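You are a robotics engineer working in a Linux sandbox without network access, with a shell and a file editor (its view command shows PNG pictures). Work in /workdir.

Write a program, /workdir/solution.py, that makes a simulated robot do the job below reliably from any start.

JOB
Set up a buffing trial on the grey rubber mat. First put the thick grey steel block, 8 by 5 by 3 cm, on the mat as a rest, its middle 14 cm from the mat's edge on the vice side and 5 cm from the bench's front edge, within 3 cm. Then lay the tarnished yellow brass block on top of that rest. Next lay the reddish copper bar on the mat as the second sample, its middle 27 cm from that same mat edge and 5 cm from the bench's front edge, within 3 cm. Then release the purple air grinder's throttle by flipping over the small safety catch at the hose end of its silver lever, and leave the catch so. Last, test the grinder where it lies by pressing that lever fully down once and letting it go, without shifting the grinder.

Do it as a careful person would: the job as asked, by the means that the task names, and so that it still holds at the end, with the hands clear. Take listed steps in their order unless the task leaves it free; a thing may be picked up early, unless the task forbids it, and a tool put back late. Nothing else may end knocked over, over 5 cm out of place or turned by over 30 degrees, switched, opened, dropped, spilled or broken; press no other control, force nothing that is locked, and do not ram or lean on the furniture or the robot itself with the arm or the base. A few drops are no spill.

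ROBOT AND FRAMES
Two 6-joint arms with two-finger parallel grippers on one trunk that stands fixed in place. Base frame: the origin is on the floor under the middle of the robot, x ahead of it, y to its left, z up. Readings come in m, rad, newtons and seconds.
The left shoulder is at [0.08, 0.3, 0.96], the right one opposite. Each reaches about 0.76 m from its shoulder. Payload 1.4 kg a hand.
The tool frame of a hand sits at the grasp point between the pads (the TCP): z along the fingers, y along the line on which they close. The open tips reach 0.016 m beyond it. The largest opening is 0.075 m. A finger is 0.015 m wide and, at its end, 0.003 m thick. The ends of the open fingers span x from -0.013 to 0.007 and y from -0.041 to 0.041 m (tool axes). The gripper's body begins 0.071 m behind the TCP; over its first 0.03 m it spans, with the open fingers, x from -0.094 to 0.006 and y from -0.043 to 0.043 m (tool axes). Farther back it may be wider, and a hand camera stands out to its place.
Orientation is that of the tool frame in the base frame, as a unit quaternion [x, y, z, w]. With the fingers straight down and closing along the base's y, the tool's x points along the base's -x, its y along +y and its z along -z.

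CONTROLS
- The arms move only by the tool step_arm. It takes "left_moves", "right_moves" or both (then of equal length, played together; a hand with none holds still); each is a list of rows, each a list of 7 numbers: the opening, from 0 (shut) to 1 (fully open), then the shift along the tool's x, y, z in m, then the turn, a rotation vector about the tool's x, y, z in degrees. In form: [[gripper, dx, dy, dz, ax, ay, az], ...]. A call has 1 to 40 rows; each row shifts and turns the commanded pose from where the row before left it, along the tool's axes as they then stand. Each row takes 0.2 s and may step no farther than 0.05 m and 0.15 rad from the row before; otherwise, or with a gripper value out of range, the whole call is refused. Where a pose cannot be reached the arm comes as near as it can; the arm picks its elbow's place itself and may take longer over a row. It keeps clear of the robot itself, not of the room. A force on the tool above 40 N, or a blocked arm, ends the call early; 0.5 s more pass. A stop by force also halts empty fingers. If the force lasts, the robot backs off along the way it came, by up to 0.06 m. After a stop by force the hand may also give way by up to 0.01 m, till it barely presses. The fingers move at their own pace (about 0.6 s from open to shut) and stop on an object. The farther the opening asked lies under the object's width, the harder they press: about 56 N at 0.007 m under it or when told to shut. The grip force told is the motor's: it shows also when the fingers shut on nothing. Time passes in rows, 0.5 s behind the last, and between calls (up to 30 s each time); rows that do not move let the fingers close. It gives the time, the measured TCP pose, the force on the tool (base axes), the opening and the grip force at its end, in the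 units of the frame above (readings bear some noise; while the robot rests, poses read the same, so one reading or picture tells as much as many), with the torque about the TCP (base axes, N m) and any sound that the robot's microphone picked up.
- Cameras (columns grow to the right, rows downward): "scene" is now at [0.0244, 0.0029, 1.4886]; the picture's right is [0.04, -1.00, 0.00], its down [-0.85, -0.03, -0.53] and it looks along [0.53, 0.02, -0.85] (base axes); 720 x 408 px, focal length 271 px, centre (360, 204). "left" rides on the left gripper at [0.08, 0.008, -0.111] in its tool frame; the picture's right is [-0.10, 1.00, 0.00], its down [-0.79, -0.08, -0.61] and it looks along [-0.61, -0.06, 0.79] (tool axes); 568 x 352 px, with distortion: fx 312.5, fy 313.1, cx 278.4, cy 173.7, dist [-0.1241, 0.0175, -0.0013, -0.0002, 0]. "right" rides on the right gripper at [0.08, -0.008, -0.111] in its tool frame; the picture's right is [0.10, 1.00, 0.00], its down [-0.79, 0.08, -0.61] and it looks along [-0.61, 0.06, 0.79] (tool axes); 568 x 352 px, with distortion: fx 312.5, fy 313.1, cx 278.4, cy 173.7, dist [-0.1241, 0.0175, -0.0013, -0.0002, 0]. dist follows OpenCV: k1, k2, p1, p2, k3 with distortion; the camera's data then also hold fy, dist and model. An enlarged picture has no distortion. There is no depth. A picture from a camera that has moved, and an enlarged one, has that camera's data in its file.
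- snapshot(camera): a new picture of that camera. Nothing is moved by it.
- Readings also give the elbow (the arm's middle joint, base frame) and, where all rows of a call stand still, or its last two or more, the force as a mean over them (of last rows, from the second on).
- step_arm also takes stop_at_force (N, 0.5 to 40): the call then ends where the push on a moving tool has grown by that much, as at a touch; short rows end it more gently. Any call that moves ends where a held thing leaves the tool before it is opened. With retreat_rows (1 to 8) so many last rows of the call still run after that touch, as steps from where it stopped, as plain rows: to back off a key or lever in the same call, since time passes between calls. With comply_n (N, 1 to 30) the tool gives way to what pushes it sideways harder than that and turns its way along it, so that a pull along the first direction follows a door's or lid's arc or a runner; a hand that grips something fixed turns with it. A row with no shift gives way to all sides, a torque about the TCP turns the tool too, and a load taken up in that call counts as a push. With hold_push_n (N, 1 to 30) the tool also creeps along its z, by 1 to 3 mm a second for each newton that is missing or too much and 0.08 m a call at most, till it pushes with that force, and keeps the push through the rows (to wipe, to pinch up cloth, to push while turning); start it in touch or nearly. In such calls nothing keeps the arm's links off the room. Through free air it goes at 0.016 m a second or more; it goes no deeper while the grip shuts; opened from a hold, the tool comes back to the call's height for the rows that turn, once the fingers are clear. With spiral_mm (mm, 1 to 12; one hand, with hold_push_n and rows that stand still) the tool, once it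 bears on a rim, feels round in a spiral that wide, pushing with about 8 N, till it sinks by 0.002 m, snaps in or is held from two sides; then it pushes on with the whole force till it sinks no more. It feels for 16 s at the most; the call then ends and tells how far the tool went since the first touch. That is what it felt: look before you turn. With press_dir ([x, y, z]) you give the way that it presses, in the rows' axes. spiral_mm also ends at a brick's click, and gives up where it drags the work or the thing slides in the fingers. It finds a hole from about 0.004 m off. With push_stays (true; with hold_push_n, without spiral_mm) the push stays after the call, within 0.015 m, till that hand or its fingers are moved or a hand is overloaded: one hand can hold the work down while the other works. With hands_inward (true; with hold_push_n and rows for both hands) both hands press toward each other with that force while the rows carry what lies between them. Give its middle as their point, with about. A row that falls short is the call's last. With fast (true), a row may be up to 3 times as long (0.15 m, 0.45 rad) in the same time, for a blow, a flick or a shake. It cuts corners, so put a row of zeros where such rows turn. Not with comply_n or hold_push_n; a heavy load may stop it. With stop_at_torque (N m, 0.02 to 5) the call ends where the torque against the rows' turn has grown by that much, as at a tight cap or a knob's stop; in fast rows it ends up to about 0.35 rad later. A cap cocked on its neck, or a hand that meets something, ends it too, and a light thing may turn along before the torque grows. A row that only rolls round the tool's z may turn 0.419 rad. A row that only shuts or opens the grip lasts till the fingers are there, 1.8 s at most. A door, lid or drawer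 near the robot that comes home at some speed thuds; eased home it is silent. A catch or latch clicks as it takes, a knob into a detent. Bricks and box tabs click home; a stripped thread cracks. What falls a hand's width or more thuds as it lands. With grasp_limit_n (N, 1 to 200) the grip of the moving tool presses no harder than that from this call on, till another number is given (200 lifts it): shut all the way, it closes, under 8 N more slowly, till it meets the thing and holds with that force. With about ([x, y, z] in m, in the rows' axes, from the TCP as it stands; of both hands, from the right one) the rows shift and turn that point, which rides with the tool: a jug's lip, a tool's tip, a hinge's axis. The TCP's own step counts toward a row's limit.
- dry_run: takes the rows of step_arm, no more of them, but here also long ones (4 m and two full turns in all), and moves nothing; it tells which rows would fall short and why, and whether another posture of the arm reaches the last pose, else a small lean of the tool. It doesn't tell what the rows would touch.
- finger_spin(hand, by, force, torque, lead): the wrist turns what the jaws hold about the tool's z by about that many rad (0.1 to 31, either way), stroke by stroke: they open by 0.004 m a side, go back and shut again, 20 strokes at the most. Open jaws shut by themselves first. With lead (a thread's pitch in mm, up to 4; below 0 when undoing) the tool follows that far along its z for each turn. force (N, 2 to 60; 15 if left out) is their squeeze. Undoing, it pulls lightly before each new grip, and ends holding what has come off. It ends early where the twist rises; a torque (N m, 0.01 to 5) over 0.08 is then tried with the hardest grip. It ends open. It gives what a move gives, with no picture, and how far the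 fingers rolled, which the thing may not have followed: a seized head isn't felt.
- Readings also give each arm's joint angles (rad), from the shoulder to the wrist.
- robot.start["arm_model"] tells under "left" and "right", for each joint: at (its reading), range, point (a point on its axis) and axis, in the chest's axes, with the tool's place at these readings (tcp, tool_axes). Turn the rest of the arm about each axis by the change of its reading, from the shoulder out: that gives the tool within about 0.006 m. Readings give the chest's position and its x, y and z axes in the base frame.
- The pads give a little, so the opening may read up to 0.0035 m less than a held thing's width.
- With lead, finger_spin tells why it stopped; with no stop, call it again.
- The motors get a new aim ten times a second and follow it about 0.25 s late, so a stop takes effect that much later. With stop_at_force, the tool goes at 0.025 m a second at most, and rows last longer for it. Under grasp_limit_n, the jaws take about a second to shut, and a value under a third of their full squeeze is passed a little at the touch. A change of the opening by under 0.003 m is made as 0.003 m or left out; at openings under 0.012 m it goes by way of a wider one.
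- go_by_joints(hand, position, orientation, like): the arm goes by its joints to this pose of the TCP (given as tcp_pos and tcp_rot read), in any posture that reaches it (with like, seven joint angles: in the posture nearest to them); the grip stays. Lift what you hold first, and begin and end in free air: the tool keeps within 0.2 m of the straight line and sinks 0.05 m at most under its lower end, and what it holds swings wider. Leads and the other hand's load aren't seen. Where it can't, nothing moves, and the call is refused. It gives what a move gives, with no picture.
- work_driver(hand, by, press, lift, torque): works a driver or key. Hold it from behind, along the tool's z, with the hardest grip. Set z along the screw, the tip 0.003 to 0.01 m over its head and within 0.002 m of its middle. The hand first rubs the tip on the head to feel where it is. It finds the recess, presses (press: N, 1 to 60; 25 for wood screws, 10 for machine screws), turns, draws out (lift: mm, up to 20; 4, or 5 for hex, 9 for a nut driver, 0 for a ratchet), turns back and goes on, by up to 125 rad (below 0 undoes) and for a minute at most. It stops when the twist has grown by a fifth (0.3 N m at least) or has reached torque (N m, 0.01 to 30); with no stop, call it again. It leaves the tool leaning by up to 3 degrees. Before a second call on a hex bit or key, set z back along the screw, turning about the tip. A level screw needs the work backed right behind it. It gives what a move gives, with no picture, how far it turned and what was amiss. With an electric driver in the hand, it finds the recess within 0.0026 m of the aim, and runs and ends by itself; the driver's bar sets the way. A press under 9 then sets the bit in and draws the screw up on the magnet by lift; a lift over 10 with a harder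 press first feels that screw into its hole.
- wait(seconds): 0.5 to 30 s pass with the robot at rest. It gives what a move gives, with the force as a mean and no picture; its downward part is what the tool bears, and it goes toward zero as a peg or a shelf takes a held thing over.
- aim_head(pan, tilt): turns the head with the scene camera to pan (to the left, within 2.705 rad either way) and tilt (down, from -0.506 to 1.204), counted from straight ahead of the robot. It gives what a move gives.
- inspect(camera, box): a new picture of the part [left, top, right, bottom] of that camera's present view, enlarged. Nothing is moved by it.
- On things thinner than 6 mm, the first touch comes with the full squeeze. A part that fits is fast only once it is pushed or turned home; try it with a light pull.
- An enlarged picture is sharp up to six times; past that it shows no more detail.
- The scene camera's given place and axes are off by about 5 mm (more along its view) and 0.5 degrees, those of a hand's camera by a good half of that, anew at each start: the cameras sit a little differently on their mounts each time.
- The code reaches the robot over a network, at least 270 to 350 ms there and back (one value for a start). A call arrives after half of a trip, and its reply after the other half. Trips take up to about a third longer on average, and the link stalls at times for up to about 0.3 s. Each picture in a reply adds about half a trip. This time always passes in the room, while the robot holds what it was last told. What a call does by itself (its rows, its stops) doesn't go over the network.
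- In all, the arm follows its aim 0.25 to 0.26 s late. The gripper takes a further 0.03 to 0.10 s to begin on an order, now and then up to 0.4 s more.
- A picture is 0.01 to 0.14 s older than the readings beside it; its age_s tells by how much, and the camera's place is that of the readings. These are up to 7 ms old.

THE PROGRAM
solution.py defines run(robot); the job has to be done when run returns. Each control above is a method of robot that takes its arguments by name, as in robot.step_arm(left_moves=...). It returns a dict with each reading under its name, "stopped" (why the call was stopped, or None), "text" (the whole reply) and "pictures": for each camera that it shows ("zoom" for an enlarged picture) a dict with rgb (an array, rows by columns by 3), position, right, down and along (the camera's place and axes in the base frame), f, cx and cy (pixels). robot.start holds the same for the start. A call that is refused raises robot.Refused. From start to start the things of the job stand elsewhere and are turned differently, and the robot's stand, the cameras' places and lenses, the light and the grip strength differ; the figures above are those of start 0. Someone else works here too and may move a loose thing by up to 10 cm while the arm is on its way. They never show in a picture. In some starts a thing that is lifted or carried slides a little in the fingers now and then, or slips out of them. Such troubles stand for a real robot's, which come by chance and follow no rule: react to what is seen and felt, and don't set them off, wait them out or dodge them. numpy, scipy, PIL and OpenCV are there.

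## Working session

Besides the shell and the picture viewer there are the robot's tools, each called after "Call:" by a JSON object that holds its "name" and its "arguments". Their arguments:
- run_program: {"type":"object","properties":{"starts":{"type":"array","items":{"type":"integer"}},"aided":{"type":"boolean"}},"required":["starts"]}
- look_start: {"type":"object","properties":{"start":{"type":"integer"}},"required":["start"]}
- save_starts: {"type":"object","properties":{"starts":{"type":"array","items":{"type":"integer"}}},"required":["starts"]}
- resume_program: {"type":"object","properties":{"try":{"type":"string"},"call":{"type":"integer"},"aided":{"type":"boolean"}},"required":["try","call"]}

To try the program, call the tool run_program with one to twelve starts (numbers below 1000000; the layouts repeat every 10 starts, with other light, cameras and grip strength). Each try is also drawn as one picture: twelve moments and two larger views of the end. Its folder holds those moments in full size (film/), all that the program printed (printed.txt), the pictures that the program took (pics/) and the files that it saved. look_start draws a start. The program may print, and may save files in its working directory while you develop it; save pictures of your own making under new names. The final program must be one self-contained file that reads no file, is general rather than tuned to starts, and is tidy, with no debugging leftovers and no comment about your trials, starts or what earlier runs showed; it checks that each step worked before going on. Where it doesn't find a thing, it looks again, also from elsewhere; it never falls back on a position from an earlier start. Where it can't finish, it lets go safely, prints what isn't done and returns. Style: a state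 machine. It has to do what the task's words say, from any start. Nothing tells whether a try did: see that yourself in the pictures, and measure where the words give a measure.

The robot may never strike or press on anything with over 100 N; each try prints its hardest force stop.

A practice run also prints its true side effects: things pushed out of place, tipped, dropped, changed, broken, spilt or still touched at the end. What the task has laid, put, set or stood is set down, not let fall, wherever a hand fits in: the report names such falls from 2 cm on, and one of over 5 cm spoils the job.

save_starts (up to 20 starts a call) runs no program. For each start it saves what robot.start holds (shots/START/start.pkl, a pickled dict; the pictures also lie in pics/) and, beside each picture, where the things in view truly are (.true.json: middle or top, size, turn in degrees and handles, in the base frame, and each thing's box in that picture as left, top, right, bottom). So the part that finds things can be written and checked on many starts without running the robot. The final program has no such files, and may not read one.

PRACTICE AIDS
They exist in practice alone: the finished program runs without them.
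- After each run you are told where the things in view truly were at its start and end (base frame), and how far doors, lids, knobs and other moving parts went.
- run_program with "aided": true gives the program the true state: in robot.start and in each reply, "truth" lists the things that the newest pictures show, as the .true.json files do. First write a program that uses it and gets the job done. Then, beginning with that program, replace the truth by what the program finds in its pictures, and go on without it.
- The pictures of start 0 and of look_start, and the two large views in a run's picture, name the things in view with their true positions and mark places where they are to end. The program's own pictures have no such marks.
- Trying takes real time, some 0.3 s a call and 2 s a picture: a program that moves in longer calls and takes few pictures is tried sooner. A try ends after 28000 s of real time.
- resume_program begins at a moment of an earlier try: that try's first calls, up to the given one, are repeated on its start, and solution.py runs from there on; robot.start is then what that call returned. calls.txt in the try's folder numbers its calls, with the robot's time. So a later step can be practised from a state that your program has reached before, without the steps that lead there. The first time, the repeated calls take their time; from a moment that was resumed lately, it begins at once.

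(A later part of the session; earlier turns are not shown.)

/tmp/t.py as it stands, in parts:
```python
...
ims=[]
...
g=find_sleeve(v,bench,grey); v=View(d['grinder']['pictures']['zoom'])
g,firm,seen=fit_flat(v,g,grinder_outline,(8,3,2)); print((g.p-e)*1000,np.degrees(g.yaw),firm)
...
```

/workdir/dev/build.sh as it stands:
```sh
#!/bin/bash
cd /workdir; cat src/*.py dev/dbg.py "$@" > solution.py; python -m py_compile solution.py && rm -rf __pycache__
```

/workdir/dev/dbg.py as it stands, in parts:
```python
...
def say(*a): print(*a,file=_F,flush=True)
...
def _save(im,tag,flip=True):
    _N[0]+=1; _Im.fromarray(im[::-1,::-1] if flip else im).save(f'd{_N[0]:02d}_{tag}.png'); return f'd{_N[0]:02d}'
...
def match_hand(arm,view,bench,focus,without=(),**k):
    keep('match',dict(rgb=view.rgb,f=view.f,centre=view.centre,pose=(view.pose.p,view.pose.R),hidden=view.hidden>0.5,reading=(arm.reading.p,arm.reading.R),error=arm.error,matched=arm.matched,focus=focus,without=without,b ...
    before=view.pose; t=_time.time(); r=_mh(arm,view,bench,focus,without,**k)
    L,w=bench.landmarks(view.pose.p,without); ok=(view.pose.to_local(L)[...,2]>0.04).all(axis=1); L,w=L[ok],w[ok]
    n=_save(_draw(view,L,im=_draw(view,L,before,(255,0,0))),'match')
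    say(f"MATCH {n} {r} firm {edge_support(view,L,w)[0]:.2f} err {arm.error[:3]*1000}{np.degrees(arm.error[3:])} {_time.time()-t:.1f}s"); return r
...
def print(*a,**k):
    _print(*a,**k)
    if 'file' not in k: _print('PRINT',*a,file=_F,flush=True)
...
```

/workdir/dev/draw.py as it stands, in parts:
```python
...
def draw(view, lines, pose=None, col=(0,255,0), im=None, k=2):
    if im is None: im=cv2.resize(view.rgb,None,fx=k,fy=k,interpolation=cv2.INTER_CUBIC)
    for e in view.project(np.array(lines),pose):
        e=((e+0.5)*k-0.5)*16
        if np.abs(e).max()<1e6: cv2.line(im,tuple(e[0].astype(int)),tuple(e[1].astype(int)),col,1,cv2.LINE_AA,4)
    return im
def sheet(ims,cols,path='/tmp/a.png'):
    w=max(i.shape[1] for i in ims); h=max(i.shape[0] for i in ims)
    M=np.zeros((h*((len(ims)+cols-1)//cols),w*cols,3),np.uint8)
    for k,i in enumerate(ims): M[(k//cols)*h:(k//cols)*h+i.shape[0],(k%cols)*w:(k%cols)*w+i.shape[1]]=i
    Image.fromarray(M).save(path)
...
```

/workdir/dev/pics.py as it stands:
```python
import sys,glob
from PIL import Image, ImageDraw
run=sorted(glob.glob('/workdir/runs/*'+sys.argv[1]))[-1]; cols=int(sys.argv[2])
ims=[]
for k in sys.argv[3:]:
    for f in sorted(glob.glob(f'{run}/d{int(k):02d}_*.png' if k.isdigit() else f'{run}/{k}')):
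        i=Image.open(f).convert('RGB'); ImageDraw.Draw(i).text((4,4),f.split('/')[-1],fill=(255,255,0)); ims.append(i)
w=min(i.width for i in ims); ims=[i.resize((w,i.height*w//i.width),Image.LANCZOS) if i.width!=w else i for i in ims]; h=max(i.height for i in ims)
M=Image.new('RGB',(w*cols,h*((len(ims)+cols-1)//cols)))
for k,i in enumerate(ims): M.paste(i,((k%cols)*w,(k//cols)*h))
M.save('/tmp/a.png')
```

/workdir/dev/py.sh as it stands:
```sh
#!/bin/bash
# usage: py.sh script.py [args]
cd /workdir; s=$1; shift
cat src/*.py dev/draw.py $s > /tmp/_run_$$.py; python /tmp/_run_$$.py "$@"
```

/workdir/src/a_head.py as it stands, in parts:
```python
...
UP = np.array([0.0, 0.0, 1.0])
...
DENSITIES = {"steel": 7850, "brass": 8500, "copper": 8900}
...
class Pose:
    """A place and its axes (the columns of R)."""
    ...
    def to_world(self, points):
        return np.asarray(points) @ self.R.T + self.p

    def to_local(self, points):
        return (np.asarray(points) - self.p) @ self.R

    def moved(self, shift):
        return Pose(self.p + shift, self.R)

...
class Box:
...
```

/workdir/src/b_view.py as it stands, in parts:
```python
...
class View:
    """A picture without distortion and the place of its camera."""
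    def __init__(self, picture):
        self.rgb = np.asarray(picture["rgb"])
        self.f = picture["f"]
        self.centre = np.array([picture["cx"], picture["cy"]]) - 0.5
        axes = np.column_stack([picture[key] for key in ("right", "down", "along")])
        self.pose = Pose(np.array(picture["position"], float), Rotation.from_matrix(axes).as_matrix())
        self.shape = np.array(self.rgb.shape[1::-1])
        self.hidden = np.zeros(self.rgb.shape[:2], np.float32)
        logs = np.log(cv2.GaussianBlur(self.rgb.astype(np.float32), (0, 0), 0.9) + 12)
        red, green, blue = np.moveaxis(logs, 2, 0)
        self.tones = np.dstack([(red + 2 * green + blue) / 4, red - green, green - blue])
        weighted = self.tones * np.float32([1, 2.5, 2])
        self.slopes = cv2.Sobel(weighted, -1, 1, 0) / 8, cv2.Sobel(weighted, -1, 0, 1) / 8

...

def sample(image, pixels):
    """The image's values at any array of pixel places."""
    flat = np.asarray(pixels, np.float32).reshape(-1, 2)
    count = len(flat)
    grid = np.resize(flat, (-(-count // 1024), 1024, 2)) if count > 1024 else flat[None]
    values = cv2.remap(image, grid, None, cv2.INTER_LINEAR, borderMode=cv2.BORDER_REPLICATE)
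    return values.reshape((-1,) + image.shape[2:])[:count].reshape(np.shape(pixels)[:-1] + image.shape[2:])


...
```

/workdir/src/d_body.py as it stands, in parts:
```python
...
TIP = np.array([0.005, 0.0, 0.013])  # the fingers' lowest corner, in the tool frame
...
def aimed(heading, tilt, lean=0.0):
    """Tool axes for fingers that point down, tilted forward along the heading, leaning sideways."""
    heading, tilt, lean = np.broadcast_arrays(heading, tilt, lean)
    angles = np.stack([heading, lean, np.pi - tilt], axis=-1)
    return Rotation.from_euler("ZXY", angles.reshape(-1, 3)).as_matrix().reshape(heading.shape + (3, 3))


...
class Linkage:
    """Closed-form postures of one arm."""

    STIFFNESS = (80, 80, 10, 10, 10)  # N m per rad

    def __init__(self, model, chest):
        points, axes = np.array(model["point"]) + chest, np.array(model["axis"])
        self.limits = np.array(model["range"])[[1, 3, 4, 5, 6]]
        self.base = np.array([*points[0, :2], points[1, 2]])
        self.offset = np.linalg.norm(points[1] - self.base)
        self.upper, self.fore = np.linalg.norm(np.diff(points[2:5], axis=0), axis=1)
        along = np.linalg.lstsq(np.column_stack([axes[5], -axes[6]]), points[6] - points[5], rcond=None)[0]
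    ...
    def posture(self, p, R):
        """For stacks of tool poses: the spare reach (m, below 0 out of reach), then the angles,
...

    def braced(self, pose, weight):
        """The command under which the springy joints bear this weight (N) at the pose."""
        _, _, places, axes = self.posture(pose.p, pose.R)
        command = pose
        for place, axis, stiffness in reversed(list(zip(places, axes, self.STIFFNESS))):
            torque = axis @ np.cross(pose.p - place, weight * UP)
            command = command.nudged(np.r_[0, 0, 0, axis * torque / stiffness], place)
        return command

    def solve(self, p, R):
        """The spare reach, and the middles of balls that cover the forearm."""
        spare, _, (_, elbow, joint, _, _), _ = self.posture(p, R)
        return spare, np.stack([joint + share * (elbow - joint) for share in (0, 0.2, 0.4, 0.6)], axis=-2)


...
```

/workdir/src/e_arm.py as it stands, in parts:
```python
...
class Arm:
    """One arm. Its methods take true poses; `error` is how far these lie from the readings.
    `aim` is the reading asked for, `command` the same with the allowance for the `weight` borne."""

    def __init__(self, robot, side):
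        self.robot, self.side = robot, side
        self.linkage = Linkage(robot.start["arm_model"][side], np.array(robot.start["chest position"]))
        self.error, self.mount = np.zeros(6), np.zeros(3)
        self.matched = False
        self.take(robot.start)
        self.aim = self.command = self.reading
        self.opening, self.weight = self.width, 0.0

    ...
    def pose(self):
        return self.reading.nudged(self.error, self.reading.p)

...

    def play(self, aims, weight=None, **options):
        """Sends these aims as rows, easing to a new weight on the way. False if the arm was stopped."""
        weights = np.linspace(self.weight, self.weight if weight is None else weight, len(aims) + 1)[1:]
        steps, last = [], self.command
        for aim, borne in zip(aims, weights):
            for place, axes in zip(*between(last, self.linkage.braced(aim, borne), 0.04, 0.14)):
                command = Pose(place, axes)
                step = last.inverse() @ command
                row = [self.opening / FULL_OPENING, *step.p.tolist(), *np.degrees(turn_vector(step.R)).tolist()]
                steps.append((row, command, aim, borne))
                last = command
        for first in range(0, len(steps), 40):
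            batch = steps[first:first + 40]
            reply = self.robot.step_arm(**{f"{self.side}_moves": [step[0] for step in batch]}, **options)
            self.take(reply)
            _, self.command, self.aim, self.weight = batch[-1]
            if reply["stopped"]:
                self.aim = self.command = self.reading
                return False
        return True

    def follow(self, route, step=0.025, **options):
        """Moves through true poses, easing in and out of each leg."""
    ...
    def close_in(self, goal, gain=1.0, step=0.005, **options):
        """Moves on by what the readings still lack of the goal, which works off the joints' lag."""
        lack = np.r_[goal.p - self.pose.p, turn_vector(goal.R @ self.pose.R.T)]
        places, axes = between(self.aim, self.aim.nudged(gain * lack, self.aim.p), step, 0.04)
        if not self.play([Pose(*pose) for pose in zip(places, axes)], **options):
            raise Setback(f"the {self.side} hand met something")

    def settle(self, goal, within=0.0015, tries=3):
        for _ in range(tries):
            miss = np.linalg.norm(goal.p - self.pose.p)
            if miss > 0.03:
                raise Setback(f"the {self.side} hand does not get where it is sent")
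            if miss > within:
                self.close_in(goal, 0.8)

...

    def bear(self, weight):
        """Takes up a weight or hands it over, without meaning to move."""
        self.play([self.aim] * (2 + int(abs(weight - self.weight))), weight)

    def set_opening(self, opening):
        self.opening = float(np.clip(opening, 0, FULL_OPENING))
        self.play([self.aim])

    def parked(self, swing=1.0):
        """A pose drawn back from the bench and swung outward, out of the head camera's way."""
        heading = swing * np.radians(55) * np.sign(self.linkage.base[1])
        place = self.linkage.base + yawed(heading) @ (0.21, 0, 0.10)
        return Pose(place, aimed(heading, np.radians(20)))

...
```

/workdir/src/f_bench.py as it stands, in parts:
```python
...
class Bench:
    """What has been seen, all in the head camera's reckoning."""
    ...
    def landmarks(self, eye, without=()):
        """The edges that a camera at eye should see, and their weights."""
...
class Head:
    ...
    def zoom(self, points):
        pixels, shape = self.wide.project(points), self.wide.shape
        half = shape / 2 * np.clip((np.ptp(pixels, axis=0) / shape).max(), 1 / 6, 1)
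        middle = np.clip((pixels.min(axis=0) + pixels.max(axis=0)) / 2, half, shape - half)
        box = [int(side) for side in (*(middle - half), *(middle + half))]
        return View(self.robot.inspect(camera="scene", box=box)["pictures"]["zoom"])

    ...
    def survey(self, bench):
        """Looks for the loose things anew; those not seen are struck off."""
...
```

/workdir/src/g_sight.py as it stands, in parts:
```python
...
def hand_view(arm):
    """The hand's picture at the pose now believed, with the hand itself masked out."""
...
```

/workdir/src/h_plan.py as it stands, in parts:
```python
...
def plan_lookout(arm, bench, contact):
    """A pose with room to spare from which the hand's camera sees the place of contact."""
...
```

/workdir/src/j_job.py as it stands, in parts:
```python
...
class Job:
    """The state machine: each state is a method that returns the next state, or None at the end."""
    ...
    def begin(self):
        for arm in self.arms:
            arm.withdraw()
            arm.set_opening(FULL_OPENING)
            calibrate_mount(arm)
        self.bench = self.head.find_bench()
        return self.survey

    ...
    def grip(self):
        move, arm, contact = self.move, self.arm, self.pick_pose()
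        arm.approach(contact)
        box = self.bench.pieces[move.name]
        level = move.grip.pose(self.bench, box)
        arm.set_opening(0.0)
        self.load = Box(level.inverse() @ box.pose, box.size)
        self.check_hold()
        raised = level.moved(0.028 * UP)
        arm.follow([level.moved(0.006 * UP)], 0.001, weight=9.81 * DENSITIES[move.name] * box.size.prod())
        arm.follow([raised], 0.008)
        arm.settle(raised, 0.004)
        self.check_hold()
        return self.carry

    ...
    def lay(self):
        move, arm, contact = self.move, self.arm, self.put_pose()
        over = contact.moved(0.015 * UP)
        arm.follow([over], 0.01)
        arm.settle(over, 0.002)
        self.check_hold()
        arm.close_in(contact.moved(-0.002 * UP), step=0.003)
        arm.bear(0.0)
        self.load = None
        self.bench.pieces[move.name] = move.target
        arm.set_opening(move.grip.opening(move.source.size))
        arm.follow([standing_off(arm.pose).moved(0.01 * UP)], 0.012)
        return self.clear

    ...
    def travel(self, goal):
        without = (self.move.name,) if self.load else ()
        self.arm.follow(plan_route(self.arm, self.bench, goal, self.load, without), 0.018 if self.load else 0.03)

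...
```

View /tmp/a.png

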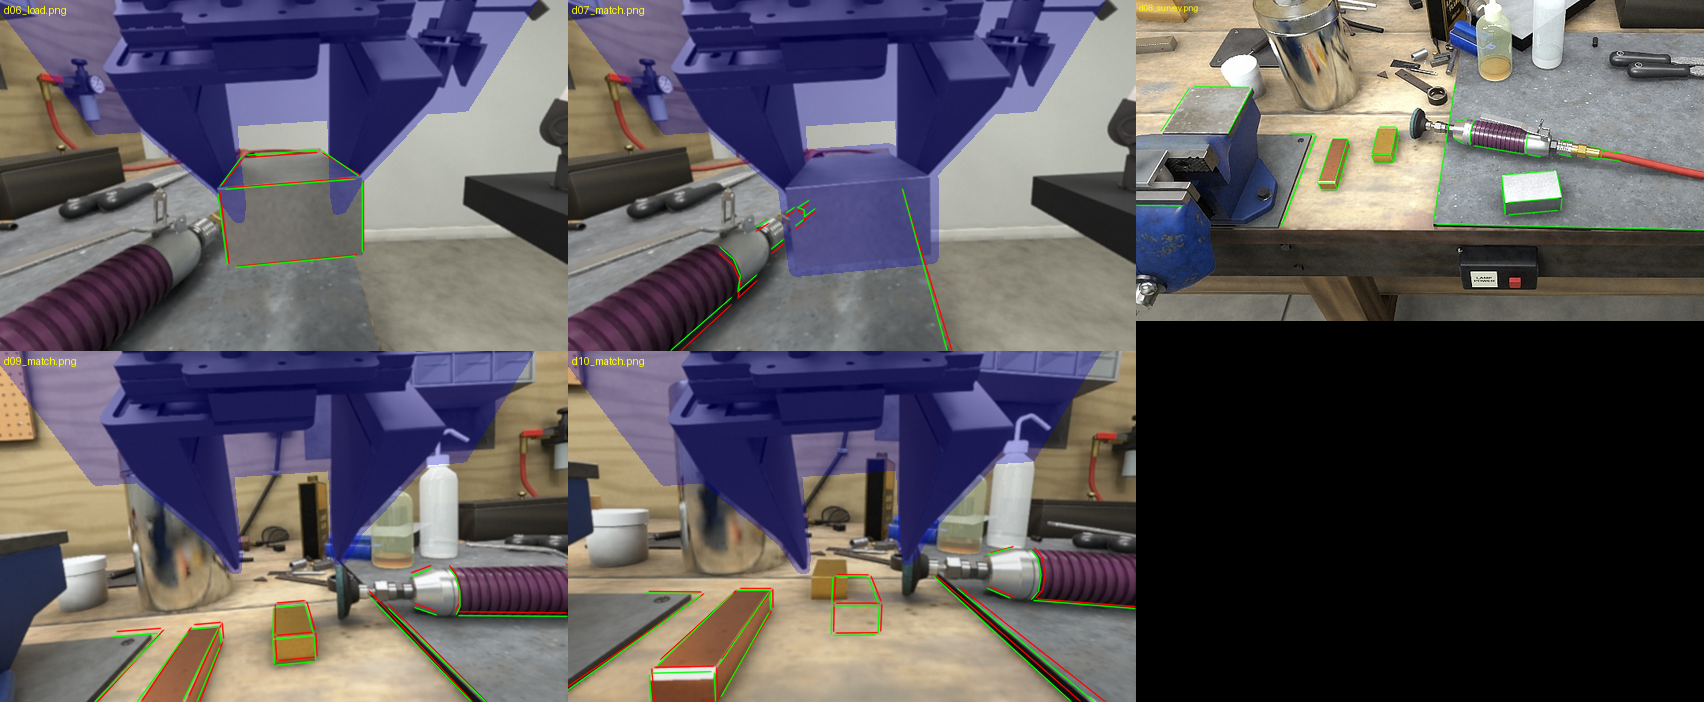

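```bash
cd /workdir; python - <<'EOF'
import json
for t in json.load(open('shots/0/pics/000_scene.true.json'))['things']:
    if any(k in t['name'] for k in ('can','catch','lever','grinder')): print(t)
EOF
cat > /tmp/exp.py <<'EOF'
def tipped(g,x,z,R,y=0.0):
    return Pose(g.to_world((x,y,z))-R@TIP,R)
def shot(job,tag):
    v=hand_view(job.arm); v.hidden[:]=0; _save(v.rgb,tag)
def headshot(job,tag):
    v=job.head.zoom(job.bench.grinder.to_world([(-0.09,0,0.02),(0.04,0,0.02)])); _save(v.rgb,tag,False)
def state(arm,g):
    T={x['name']:x for x in arm.reply.get('truth') or []}
    say('   tip',g.to_local(arm.pose.to_world(TIP))*1000,'F',g.R.T@arm.force,[(k[:16],{a:b for a,b in x.items() if a in('centre','angle','turned','yaw','value','position','open')}) for k,x in T.items() if 'catch' in k or 'lever' in k or 'die' in k])
def experiment(robot):
    job=Job(robot); job.begin(); job.head.survey(job.bench); b=job.bench; g=b.grinder
    arm=job.arm=job.arms[1]; arm.set_opening(0)
    R=aimed(g.yaw-np.radians(75),np.radians(45))
    start=tipped(g,-0.083,0.041,R)
    job.travel(plan_lookout(arm,b,tipped(g,-0.06,0.041,R)))
    match_hand(arm,hand_view(arm),b,g.to_world((-0.06,0,0.03)))
    job.travel(start.moved(0.03*UP)); arm.settle(start.moved(0.03*UP))
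    match_hand(arm,hand_view(arm),b,g.to_world((-0.06,0,0.03)))
    arm.close_in(start); arm.settle(start); state(arm,g); say([x for x in arm.reply['truth'] if 'catch' in x['name']])
    shot(job,'c0')
    for x in np.arange(-0.076,-0.035,0.005):
        arm.close_in(tipped(g,x,0.041,R),step=0.003); state(arm,g)
        shot(job,'c')
    arm.follow([arm.pose.moved(0.04*UP)],0.008); state(arm,g); shot(job,'after')
    job.travel(arm.parked()); headshot(job,'flipped')
EOF
dev/build.sh /tmp/exp.py
```

```text
{'name': 'throttle lever', 'centre': [0.551, 0.001, 0.942], 'moves': 'turns', 'axis': [-0.98, 0.21, 0.0], 'pivot': [0.541, -0.046, 0.933], 'now': -0.0, 'shut_open': [0.0, 10.0], 'box': [352, 143, 389, 157]}
{'name': 'grinder spindle', 'centre': [0.581, 0.136, 0.909], 'moves': 'turns', 'axis': [0.21, 0.98, 0.0], 'pivot': [0.572, 0.097, 0.909], 'now': 0.0, 'shut_open': [0.0, 360.0], 'box': [315, 140, 337, 156]}
{'name': 'air die grinder', 'centre': [0.552, 0.007, 0.912], 'size': [0.041, 0.049, 0.185], 'yaw': -12.0, 'tilt': 90, 'foot_top_z': [0.887, 0.937], 'box': [336, 146, 394, 169]}
{'name': 'stainless rag can', 'centre': [0.7, 0.34, 0.971], 'size': [0.117, 0.117, 0.182], 'yaw': -90.0, 'tilt': 0, 'foot_top_z': [0.88, 1.062], 'box': [227, 77, 285, 139]}
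```

Call:
{"name": "run_program", "arguments": {"starts": [2], "aided": true}}

```text
start 2: the program ran to its end; ended at 84 s after 52 calls; force stops 0; side effects: none; picture: runs/010_start2/film.png
truly, at the start (base frame, m): rough steel block middle [0.511, 0.207, 0.895], turned -173.0 degrees; rubber bench mat top [0.525, -0.16, 0.888], turned -90.0 degrees; tarnished brass block middle [0.606, 0.208, 0.89], turned -180.0 degrees; tarnished copper bar middle [0.568, 0.281, 0.888], turned 0.0 degrees; throttle lever middle [0.601, 0.001, 0.942], turned to -0.0 degrees (shut 0.0, open 10.0); vice jaw middle [0.418, 0.438, 0.955], slid to -0.0004 (shut -0.036, open 0.07); vice handle middle [0.324, 0.438, 0.933], turned to -39.4 degrees (shut 0.0, open 360.0); vice tommy bar middle [0.321, 0.48, 0.882], slid to -0.0 (shut 0.0, open 0.132); air hose coupler middle [0.58, -0.097, 0.908], turned -12.0 degrees; fine buffing disc middle [0.635, 0.157, 0.909], turned -12.0 degrees; grinder spindle middle [0.631, 0.136, 0.909], turned to 0.0 degrees (shut 0.0, open 360.0); rubber bench mat middle [0.681, -0.244, 0.884], turned -91.0 degrees; coupler locking sleeve middle [0.584, -0.076, 0.908], slid to -0.0 (shut 0.0, open 0.005); lamp power switch middle [0.429, 0.0, 0.767], turned to 14.0 degrees (shut -14.0, open 14.0); air die grinder middle [0.602, 0.007, 0.912], turned -12.0 degrees; stainless rag can middle [0.75, 0.34, 0.971], turned -90.0 degrees
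truly, at the end (base frame, m): rough steel block middle [0.511, 0.207, 0.895], turned -173.0 degrees; rubber bench mat top [0.525, -0.16, 0.888], turned -90.0 degrees; tarnished brass block middle [0.606, 0.21, 0.89], turned -178.0 degrees; tarnished copper bar middle [0.568, 0.281, 0.888], turned 0.0 degrees; throttle safety catch middle [0.598, -0.002, 0.948], turned to 34.8 degrees (shut 0.0, open 65.0); throttle lever middle [0.604, 0.029, 0.943], turned to -0.0 degrees (shut 0.0, open 10.0); vice handle middle [0.324, 0.438, 0.933], turned to -39.4 degrees (shut 0.0, open 360.0); vice tommy bar middle [0.321, 0.48, 0.882], slid to -0.0 (shut 0.0, open 0.132); aluminium workpiece middle [0.43, 0.435, 1.023], turned -90.0 degrees; vice jaw middle [0.418, 0.438, 0.955], slid to -0.0004 (shut -0.036, open 0.07)
truly, parts that move: throttle lever turns from 0 (shut) to 10 (open) degrees: -0 at the start, -0 to -0 on the way, -0 at the end; vice jaw slides from -36 (shut) to 70 (open) mm: -0.4 at the start, -0.4 to -0.4 on the way, -0.4 at the end; vice handle turns from 0 (shut) to 360 (open) degrees: -39.4 at the start, -39.4 to -39.4 on the way, -39.4 at the end; vice tommy bar slides from 0 (shut) to 132 (open) mm: -0 at the start, -0 to -0 on the way, -0 at the end; grinder spindle turns from 0 (shut) to 360 (open) degrees: 0 at the start, -0.2 to 1.4 on the way, 1.4 at the end; coupler locking sleeve slides from 0 (shut) to 5 (open) mm: -0 at the start, -0 to -0 on the way, -0 at the end; lamp power switch turns from -14 (shut) to 14 (open) degrees: 14 at the start, 14 to 14 on the way, 14 at the end; throttle safety catch turns from 0 (shut) to 65 (open) degrees: -0 at the start, -0 to 34.8 on the way, 34.8 at the end
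```

```bash
cd /workdir; sed -n '/SURVEY/,$p' runs/010_start2/log.txt | cut -c1-330; python dev/pics.py 010_start2 3 4 5 6 8 10 12 14 16 17
```

```text
SURVEY d03 29s edge [445.8 117.9 880. ] -0.7 vice [ -1.7 315.5  -0. ] grinder (array([154.4, -89.9,  29. ]), np.float64(77.0)) steel[60.6 90.2 15. ]7 brass[150.9  91.6  10. ]-1 copper[115.9 163.4   8. ]0
 t 37.0 r set_opening<experiment n1 p[ 180.1 -471.6 1059.6] lag[-0.3  0.6 -0.3][0.2 0.2 0.1] F[ 0.   0.9 -1.8] w0.0  
 t 42.8 r follow<travel n22 p[ 506.5  -38.1 1036.5] lag[-2.8 -3.1  3.1][ 0.  -0.  -0.9] F[-8.1 -6.  -4.1] w0.0  
MATCH d04 True firm 0.95 err [-6.4 -0.3 -0.9][-1.4  0.2 -1.8] 1.5s
 t 46.5 r follow<travel n4 p[571.8 -54.3 996.4] lag[-3.1  0.6  3.7][ 0.2 -0.1 -0.3] F[-10.2  -5.4  -4.5] w0.0  
 t 47.6 r close_in<settle n1 p[573.1 -54.4 991.8] lag[-4.2  0.9  2. ][ 0.1  0.1 -0.4] F[-11.   -6.3  -4. ] w0.0  
 t 48.6 r close_in<settle n1 p[575.5 -55.  993.4] lag[-3.2  0.7  2.9][ 0.  -0.2 -0.4] F[-2.8 -0.5 -0.7] w0.0  
MATCH d05 True firm 0.86 err [-16.6  -7.4   5.1][-1.1  0.9 -0.1] 0.2s
 t 51.6 r close_in<experiment n8 p[576.4 -55.9 967.5] lag[-1.6 -0.3  7.7][ 0.2 -0.3  0.6] F[-3.2 -1.6  0.7] w0.0  
 t 52.8 r close_in<settle n1 p[577.  -56.1 962.8] lag[ 0.3 -1.3  6.8][ 0.2 -0.4  0.3] F[2.9 1.2 2.2] w0.0  
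 t 53.8 r close_in<settle n1 p[576.3 -55.2 961.8] lag[ 1.4 -1.4  5.8][ 0.1 -0.4  0.3] F[2.9 0.3 2.1] w0.0  
 t 54.8 r close_in<settle n1 p[575.5 -54.4 961.7] lag[ 1.8 -0.9  5. ][ 0.1 -0.5  0.3] F[ 1.1 -0.8  1. ] w0.0  
   tip [-82.4  -0.6  40. ] F [-0.5 -1.3  1. ] [('throttle safety ', {'centre': [0.593, -0.037, 0.948]}), ('throttle lever', {'centre': [0.601, 0.001, 0.942]}), ('air die grinder', {'centre': [0.602, 0.007, 0.912], 'yaw': -12.0})]
[{'name': 'throttle safety catch', 'centre': [0.593, -0.037, 0.948], 'moves': 'turns', 'axis': [-0.98, 0.21, 0.0], 'pivot': [0.593, -0.034, 0.936], 'now': -0.0, 'shut_open': [0.0, 65.0]}]
 t 57.1 r close_in<experiment n3 p[574.9 -52.7 961.7] lag[ 0.3 -5.5  4. ][-0.6 -0.3 -0.3] F[-6.4 -5.2 -1.9] w0.0  
   tip [-81.1   0.4  39.9] F [-6.5  5.1 -1.9] [('throttle safety ', {'centre': [0.593, -0.037, 0.949]}), ('throttle lever', {'centre': [0.602, 0.001, 0.943]}), ('air die grinder', {'centre': [0.603, 0.007, 0.913], 'yaw': -12.0})]
 t 59.4 r close_in<experiment n4 p[577.9 -52.2 961.4] lag[  0.8 -14.5   2.6][-1.7  0.2 -1.2] F[-11.6  -9.6  -3.1] w0.0  
   tip [-80.   -2.4  39.6] F [-12.    9.1  -3.1] [('throttle safety ', {'centre': [0.592, -0.036, 0.949]}), ('throttle lever', {'centre': [0.6, 0.001, 0.943]}), ('air die grinder', {'centre': [0.602, 0.007, 0.913], 'yaw': -12.0})]
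 t 61.9 r close_in<experiment n5 p[578.8 -50.9 961.6] lag[  1.  -27.1   1.5][-3.4  0.7 -2.5] F[ 0.8 -3.6  1.7] w0.0  
   tip [-78.7  -3.   39.8] F [-3.3 -1.6  1.7] [('throttle safety ', {'centre': [0.593, -0.037, 0.949]}), ('throttle lever', {'centre': [0.601, 0.001, 0.943]}), ('air die grinder', {'centre': [0.602, 0.007, 0.913], 'yaw': -12.0})]
 t 64.5 r close_in<experiment n6 p[580.3 -39.4 961.6] lag[  1.5 -33.    0.3][-4.7  1.  -3.3] F[-14.5 -14.1  -4. ] w0.0  
   tip [-67.   -1.9  39.8] F [-17.  11.  -4.] [('throttle safety ', {'centre': [0.595, -0.026, 0.949]}), ('throttle lever', {'centre': [0.603, 0.012, 0.943]}), ('air die grinder', {'centre': [0.604, 0.017, 0.913], 'yaw': -12.0})]
 t 66.7 r close_in<experiment n4 p[583.  -27.3 962.5] lag[  3.7 -31.7   0.1][-4.4  0.3 -3.1] F[ 5.5 -1.4  3.4] w0.0  
   tip [-54.2  -1.9  40.8] F [-0.1 -5.7  3.4] [('throttle safety ', {'centre': [0.598, -0.014, 0.949]}), ('throttle lever', {'centre': [0.605, 0.024, 0.943]}), ('air die grinder', {'centre': [0.607, 0.029, 0.913], 'yaw': -11.0})]
 t 68.6 r close_in<experiment n2 p[583.  -26.7 961.8] lag[  4.7 -34.7  -0.8][-4.5  0.7 -3.2] F[-12.8 -12.1  -4.3] w0.0  
   tip [-53.7  -1.6  40. ] F [-14.7   9.8  -4.3] [('throttle safety ', {'centre': [0.598, -0.014, 0.949]}), ('throttle lever', {'centre': [0.605, 0.024, 0.943]}), ('air die grinder', {'centre': [0.607, 0.029, 0.913], 'yaw': -11.0})]
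 t 70.6 r close_in<experiment n3 p[581.1 -12.5 963.1] lag[  2.7 -28.4  -0.5][-4.2  0.6 -2.9] F[-7.3 -9.7 -2.4] w0.0  
   tip [-40.2   3.4  41.4] F [-11.1   4.9  -2.4] [('throttle safety ', {'centre': [0.595, -0.002, 0.948]}), ('throttle lever', {'centre': [0.602, 0.029, 0.942]}), ('air die grinder', {'centre': [0.606, 0.034, 0.913], 'yaw': -11.0})]
 t 72.5 r close_in<experiment n2 p[581.8 -12.7 963.1] lag[  0.3 -27.1  -0.1][-4.   0.7 -2.6] F[-2.8 -4.7  0.9] w0.0  
   tip [-40.2   2.7  41.4] F [-5.2  1.7  0.9] [('throttle safety ', {'centre': [0.596, -0.002, 0.948]}), ('throttle lever', {'centre': [0.602, 0.029, 0.942]}), ('air die grinder', {'centre': [0.606, 0.034, 0.913], 'yaw': -11.0})]
 t 74.4 r close_in<experiment n2 p[585.4 -12.5 962.5] lag[  0.3 -30.5  -0.3][-4.5  0.8 -2.7] F[-11.7 -10.6  -2.5] w0.0  
   tip [-39.4  -0.8  40.8] F [-13.    9.   -2.5] [('throttle safety ', {'centre': [0.599, -0.003, 0.948]}), ('throttle lever', {'centre': [0.606, 0.029, 0.943]}), ('air die grinder', {'centre': [0.607, 0.034, 0.913], 'yaw': -11.0})]
 t 76.8 r follow<experiment n8 p[585.1  -8.8 975.3] lag[ -0.3   3.7 -27.2][ 0.5 -0.2  0.2] F[4.9 2.3 1.1] w0.0  right hand out of reach, approached as far as the arm can: row 5 (row 5: the arm is stretched; short by 0.008 m and 0.017 rad) 
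   tip [-35.7   0.3  53.6] F [ 3.3 -4.3  1.1] [('throttle safety ', {'centre': [0.598, -0.002, 0.948]}), ('throttle lever', {'centre': [0.604, 0.029, 0.943]}), ('air die grinder', {'centre': [0.607, 0.034, 0.913], 'yaw': -11.0})]
 t 83.5 r follow<travel n23 p[ 189.  -468.1 1014.7] lag[  8.7   4.1 -45.2][ 1.9 -0.5  1.4] F[-0.9  4.  -3.5] w0.0  
```

View /tmp/a.png

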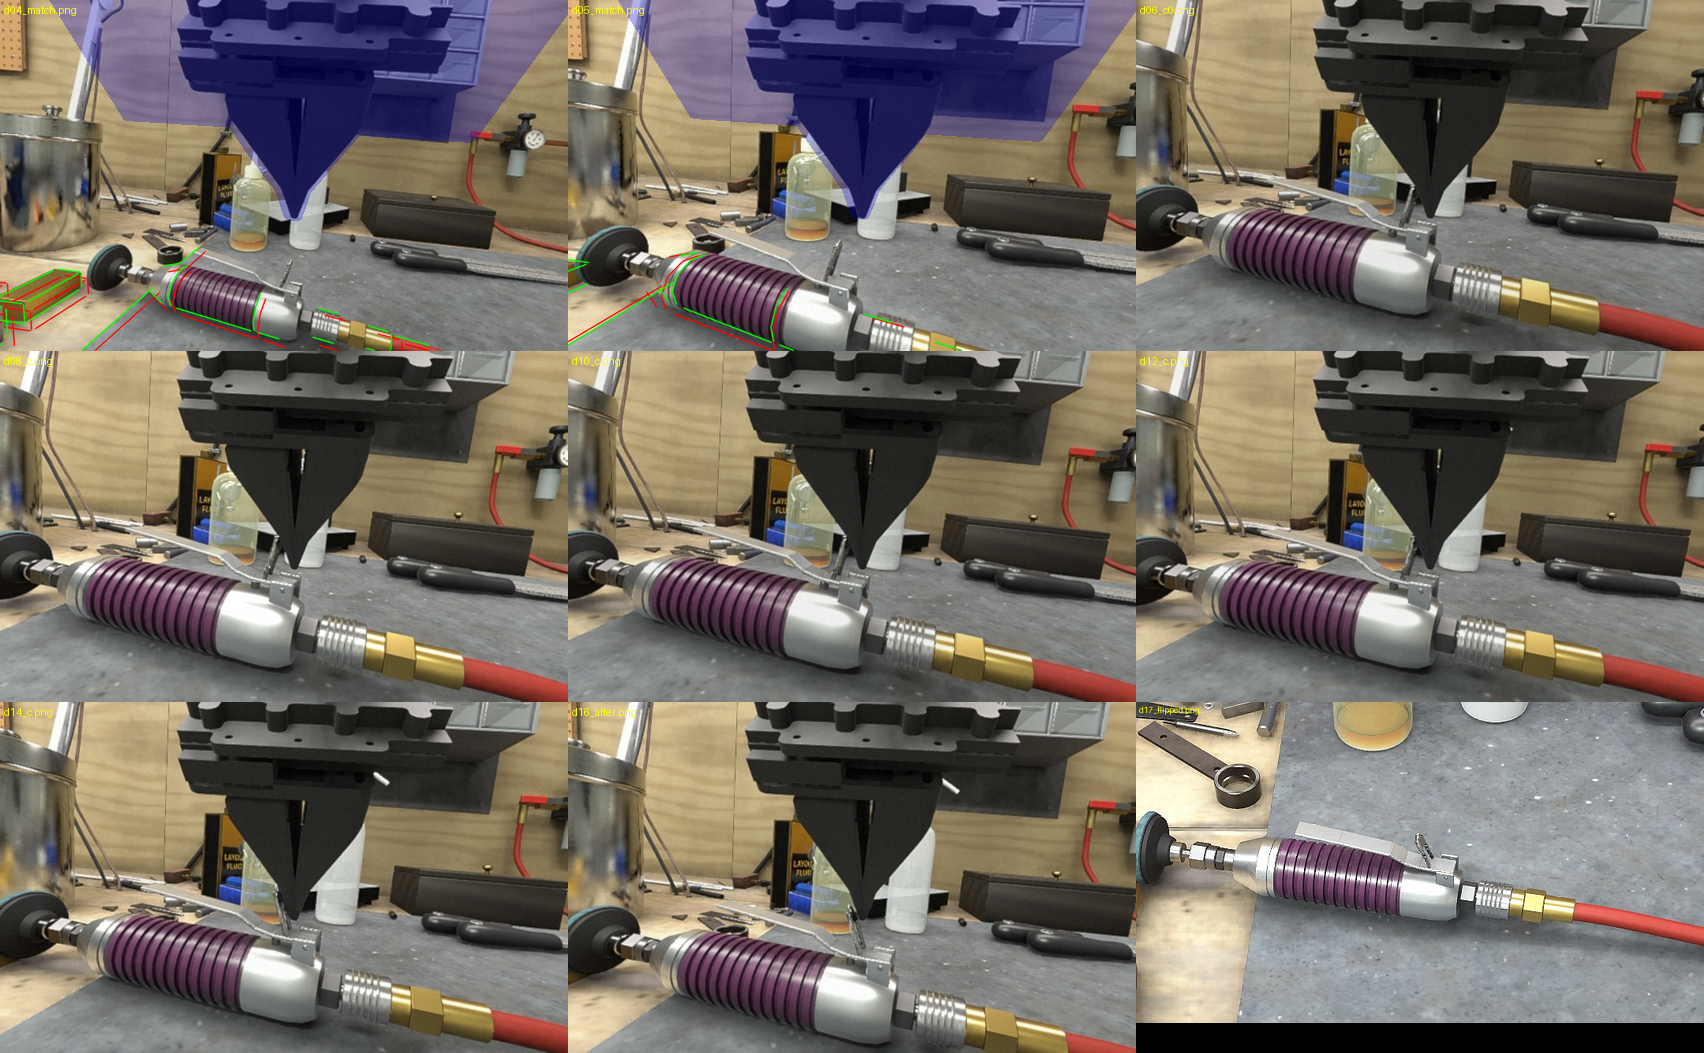

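```bash
cd /workdir; python - <<'EOF'
s=open('src/b_view.py').read()
s=s.replace('''        weighted = self.tones * np.float32([1, 2.5, 2])
''','''        weighted = without_ribs(self.tones) * np.float32([1, 2.5, 2])
''')
s=s.replace('''def sample(image, pixels):''','''def without_ribs(tones):
    """The tones with the purple sleeve painted over evenly, since its ribs look all alike."""
    purple = ((tones[..., 1] > 0.09) & (tones[..., 2] < -0.12)).astype(np.uint8)
    count, labels, stats, _ = cv2.connectedComponentsWithStats(cv2.dilate(purple, np.ones((7, 7), np.uint8)))
    if count < 2:
        return tones
    sleeve = (labels == 1 + stats[1:, cv2.CC_STAT_AREA].argmax()) & (purple > 0)
    if sleeve.sum() < 150:
        return tones
    gap = 2 * int(np.sqrt(sleeve.sum()) / 10) + 3
    cover = cv2.morphologyEx(sleeve.astype(np.float32), cv2.MORPH_CLOSE, cv2.getStructuringElement(cv2.MORPH_ELLIPSE, (gap, gap)))
    cover = cv2.GaussianBlur(cv2.erode(cover, np.ones((3, 3), np.uint8)), (0, 0), 0.9)[..., None]
    return tones * (1 - cover) + np.median(tones[sleeve], axis=0) * cover


def sample(image, pixels):''')
open('src/b_view.py','w').write(s)

s=open('src/d_body.py').read()
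s=s.replace('''    def braced(self, pose, weight):
        """The command under which the springy joints bear this weight (N) at the pose."""
        _, _, places, axes = self.posture(pose.p, pose.R)
        command = pose
        for place, axis, stiffness in reversed(list(zip(places, axes, self.STIFFNESS))):
            torque = axis @ np.cross(pose.p - place, weight * UP)
''','''    def braced(self, pose, push):
        """The command under which the springy joints exert this force (N) at the pose."""
        _, _, places, axes = self.posture(pose.p, pose.R)
        command = pose
        for place, axis, stiffness in reversed(list(zip((self.base, *places), (UP, *axes), self.STIFFNESS))):
            torque = axis @ np.cross(pose.p - place, push)
''').replace("STIFFNESS = (80, 80, 10, 10, 10)","STIFFNESS = (80, 80, 80, 10, 10, 10)")
open('src/d_body.py','w').write(s)

s=open('src/e_arm.py').read()
s=s.replace("`command` the same with the allowance for the `weight` borne.","`command` the same with the allowance for the force `push`.")
s=s.replace("self.opening, self.weight = self.width, 0.0","self.opening, self.push = self.width, np.zeros(3)")
s=s.replace('''    def play(self, aims, weight=None, **options):
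        """Sends these aims as rows, easing to a new weight on the way. False if the arm was stopped."""
        weights = np.linspace(self.weight, self.weight if weight is None else weight, len(aims) + 1)[1:]
''','''    def play(self, aims, push=None, **options):
        """Sends these aims as rows, easing to a new push on the way. False if the arm was stopped."""
        pushes = np.linspace(self.push, self.push if push is None else push, len(aims) + 1)[1:]
''').replace("for aim, borne in zip(aims, weights):","for aim, exerted in zip(aims, pushes):").replace("braced(aim, borne)","braced(aim, exerted)").replace("(row, command, aim, borne)","(row, command, aim, exerted)").replace("self.aim, self.weight = batch[-1]","self.aim, self.push = batch[-1]")
s=s.replace('''if reply["stopped"]:''','''if reply["stopped"] or "out of reach" in reply["text"]:''')
s=s.replace('''    def bear(self, weight):
        """Takes up a weight or hands it over, without meaning to move."""
        self.play([self.aim] * (2 + int(abs(weight - self.weight))), weight)
''','''    def relax(self):
        """Lets the push die away, without meaning to move."""
        self.play([self.aim] * (2 + int(np.linalg.norm(self.push))), np.zeros(3))
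''')
open('src/e_arm.py','w').write(s)
s=open('src/j_job.py').read()
s=s.replace("weight=9.81 * DENSITIES[move.name] * box.size.prod())","push=9.81 * DENSITIES[move.name] * box.size.prod() * UP)").replace("arm.bear(0.0)","arm.relax()")
open('src/j_job.py','w').write(s)
EOF
cat >> dev/draw.py <<'EOF'
class FakeArm:
    pose=Arm.pose
def unflat(b):
    P=lambda q:None if q is None else Pose(*q)
    return Bench(P(b['mat']),P(b['edge']),P(b['vice']),b['grey'],None,P(b['grinder']),{n:Box(P(x[0]),x[1]) for n,x in b['pieces'].items()})
def matches(run):
    out=[]
    for tag,m in pickle.load(open(sorted(glob.glob(f'/workdir/runs/*{run}'))[-1]+'/log.pkl','rb')):
        if tag!='match': continue
        p,R=m['pose']; v=View(dict(rgb=m['rgb'],f=m['f'],cx=m['centre'][0]+.5,cy=m['centre'][1]+.5,position=p,right=R[:,0],down=R[:,1],along=R[:,2])); v.hidden=m['hidden'].astype(np.float32)
        a=FakeArm(); a.reading=Pose(*m['reading']); a.error=m['error']; a.matched=m['matched']; a.side=m['side']; a.mount=m['mount']; a.width=m['width']
        out.append((a,v,unflat(m['bench']),m['focus'],m['without']))
    return out
EOF
cat > /tmp/x.py <<'EOF'
np.set_printoptions(precision=1); ims=[]
for a,v,b,f,wo in matches('010_start2'):
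    print(match_hand(a,v,b,f,wo),a.error[:3]*1000,np.degrees(a.error[3:]))
    L,w=b.landmarks(v.pose.p,wo); ok=(v.pose.to_local(L)[...,2]>0.04).all(axis=1)
    t=without_ribs(v.tones)[...,0]; v.rgb=np.dstack([np.clip(np.exp(t)-12,0,255).astype(np.uint8)]*3)
    ims.append(draw(v,L[ok])[::-1,::-1][350:,:900])
sheet(ims,2)
class R: pass
rb=R(); rb.start=pickle.load(open('shots/2/start.pkl','rb')); arm=Arm(rb,'right')
print('spare',arm.linkage.solve(np.array([.6017,-.0014,.974]),aimed(np.radians(2),np.radians(45)))[0])
for st in ((0,0),(.05,0),(.05,-.05),(.1,-.1)):
    print(st)
    for lean in (0,10,20):
      print(' lean',lean,[[int(1000*arm.linkage.solve(np.array([.543+st[0],-.034+st[1],.962]),aimed(np.radians(h),np.radians(t),np.radians(lean)))[0]) for h in (-12,0,15,30,60,78)] for t in (45,55,60)])
print(aimed(0,0.8,0.3)[:,2])
EOF
dev/py.sh /tmp/x.py
```

```text
True [-6.8 -0.8 -0.2] [-1.5  0.5 -1.3]
True [-11.2   2.9   1.9] [-2.1  1.  -0.9]
spare -0.006705796277525877
(0, 0)
 lean 0 [[38, 56, 69, 74, 53, 22], [71, 93, 110, 115, 90, 51], [88, 111, 129, 135, 108, 66]]
 lean 10 [[63, 74, 79, 73, 34, -5], [94, 110, 118, 115, 73, 25], [108, 126, 137, 135, 93, 42]]
 lean 20 [[89, 93, 89, 74, 16, -33], [117, 127, 128, 116, 58, 0], [129, 142, 146, 136, 79, 19]]
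(0.05, 0)
 lean 0 [[2, 19, 31, 34, 10, -21], [36, 57, 71, 75, 46, 6], [53, 75, 91, 94, 63, 20]]
 lean 10 [[26, 36, 39, 32, -9, -50], [57, 72, 78, 73, 28, -20], [72, 88, 97, 93, 47, -4]]
 lean 20 [[51, 54, 48, 31, -28, -79], [79, 87, 86, 73, 12, -46], [92, 103, 104, 93, 33, -28]]
(0.05, -0.05)
 lean 0 [[28, 42, 51, 51, 22, -12], [63, 81, 92, 92, 56, 11], [81, 100, 112, 112, 73, 24]]
 lean 10 [[49, 56, 56, 47, 0, -44], [82, 94, 97, 88, 36, -17], [98, 111, 116, 108, 55, -2]]
 lean 20 [[71, 72, 62, 43, -22, -74], [102, 107, 102, 86, 17, -45], [116, 124, 121, 106, 38, -29]]
(0.1, -0.1)
 lean 0 [[8, 19, 24, 20, -16, -54], [45, 59, 65, 60, 15, -35], [63, 78, 85, 79, 31, -24]]
 lean 10 [[26, 29, 25, 12, -42, -88], [61, 68, 66, 53, -7, -66], [77, 86, 86, 73, 10, -54]]
 lean 20 [[44, 41, 28, 4, -67, -120], [77, 78, 68, 47, -29, -96], [92, 95, 88, 67, -9, -83]]
[ 0.7  0.2 -0.7]
```

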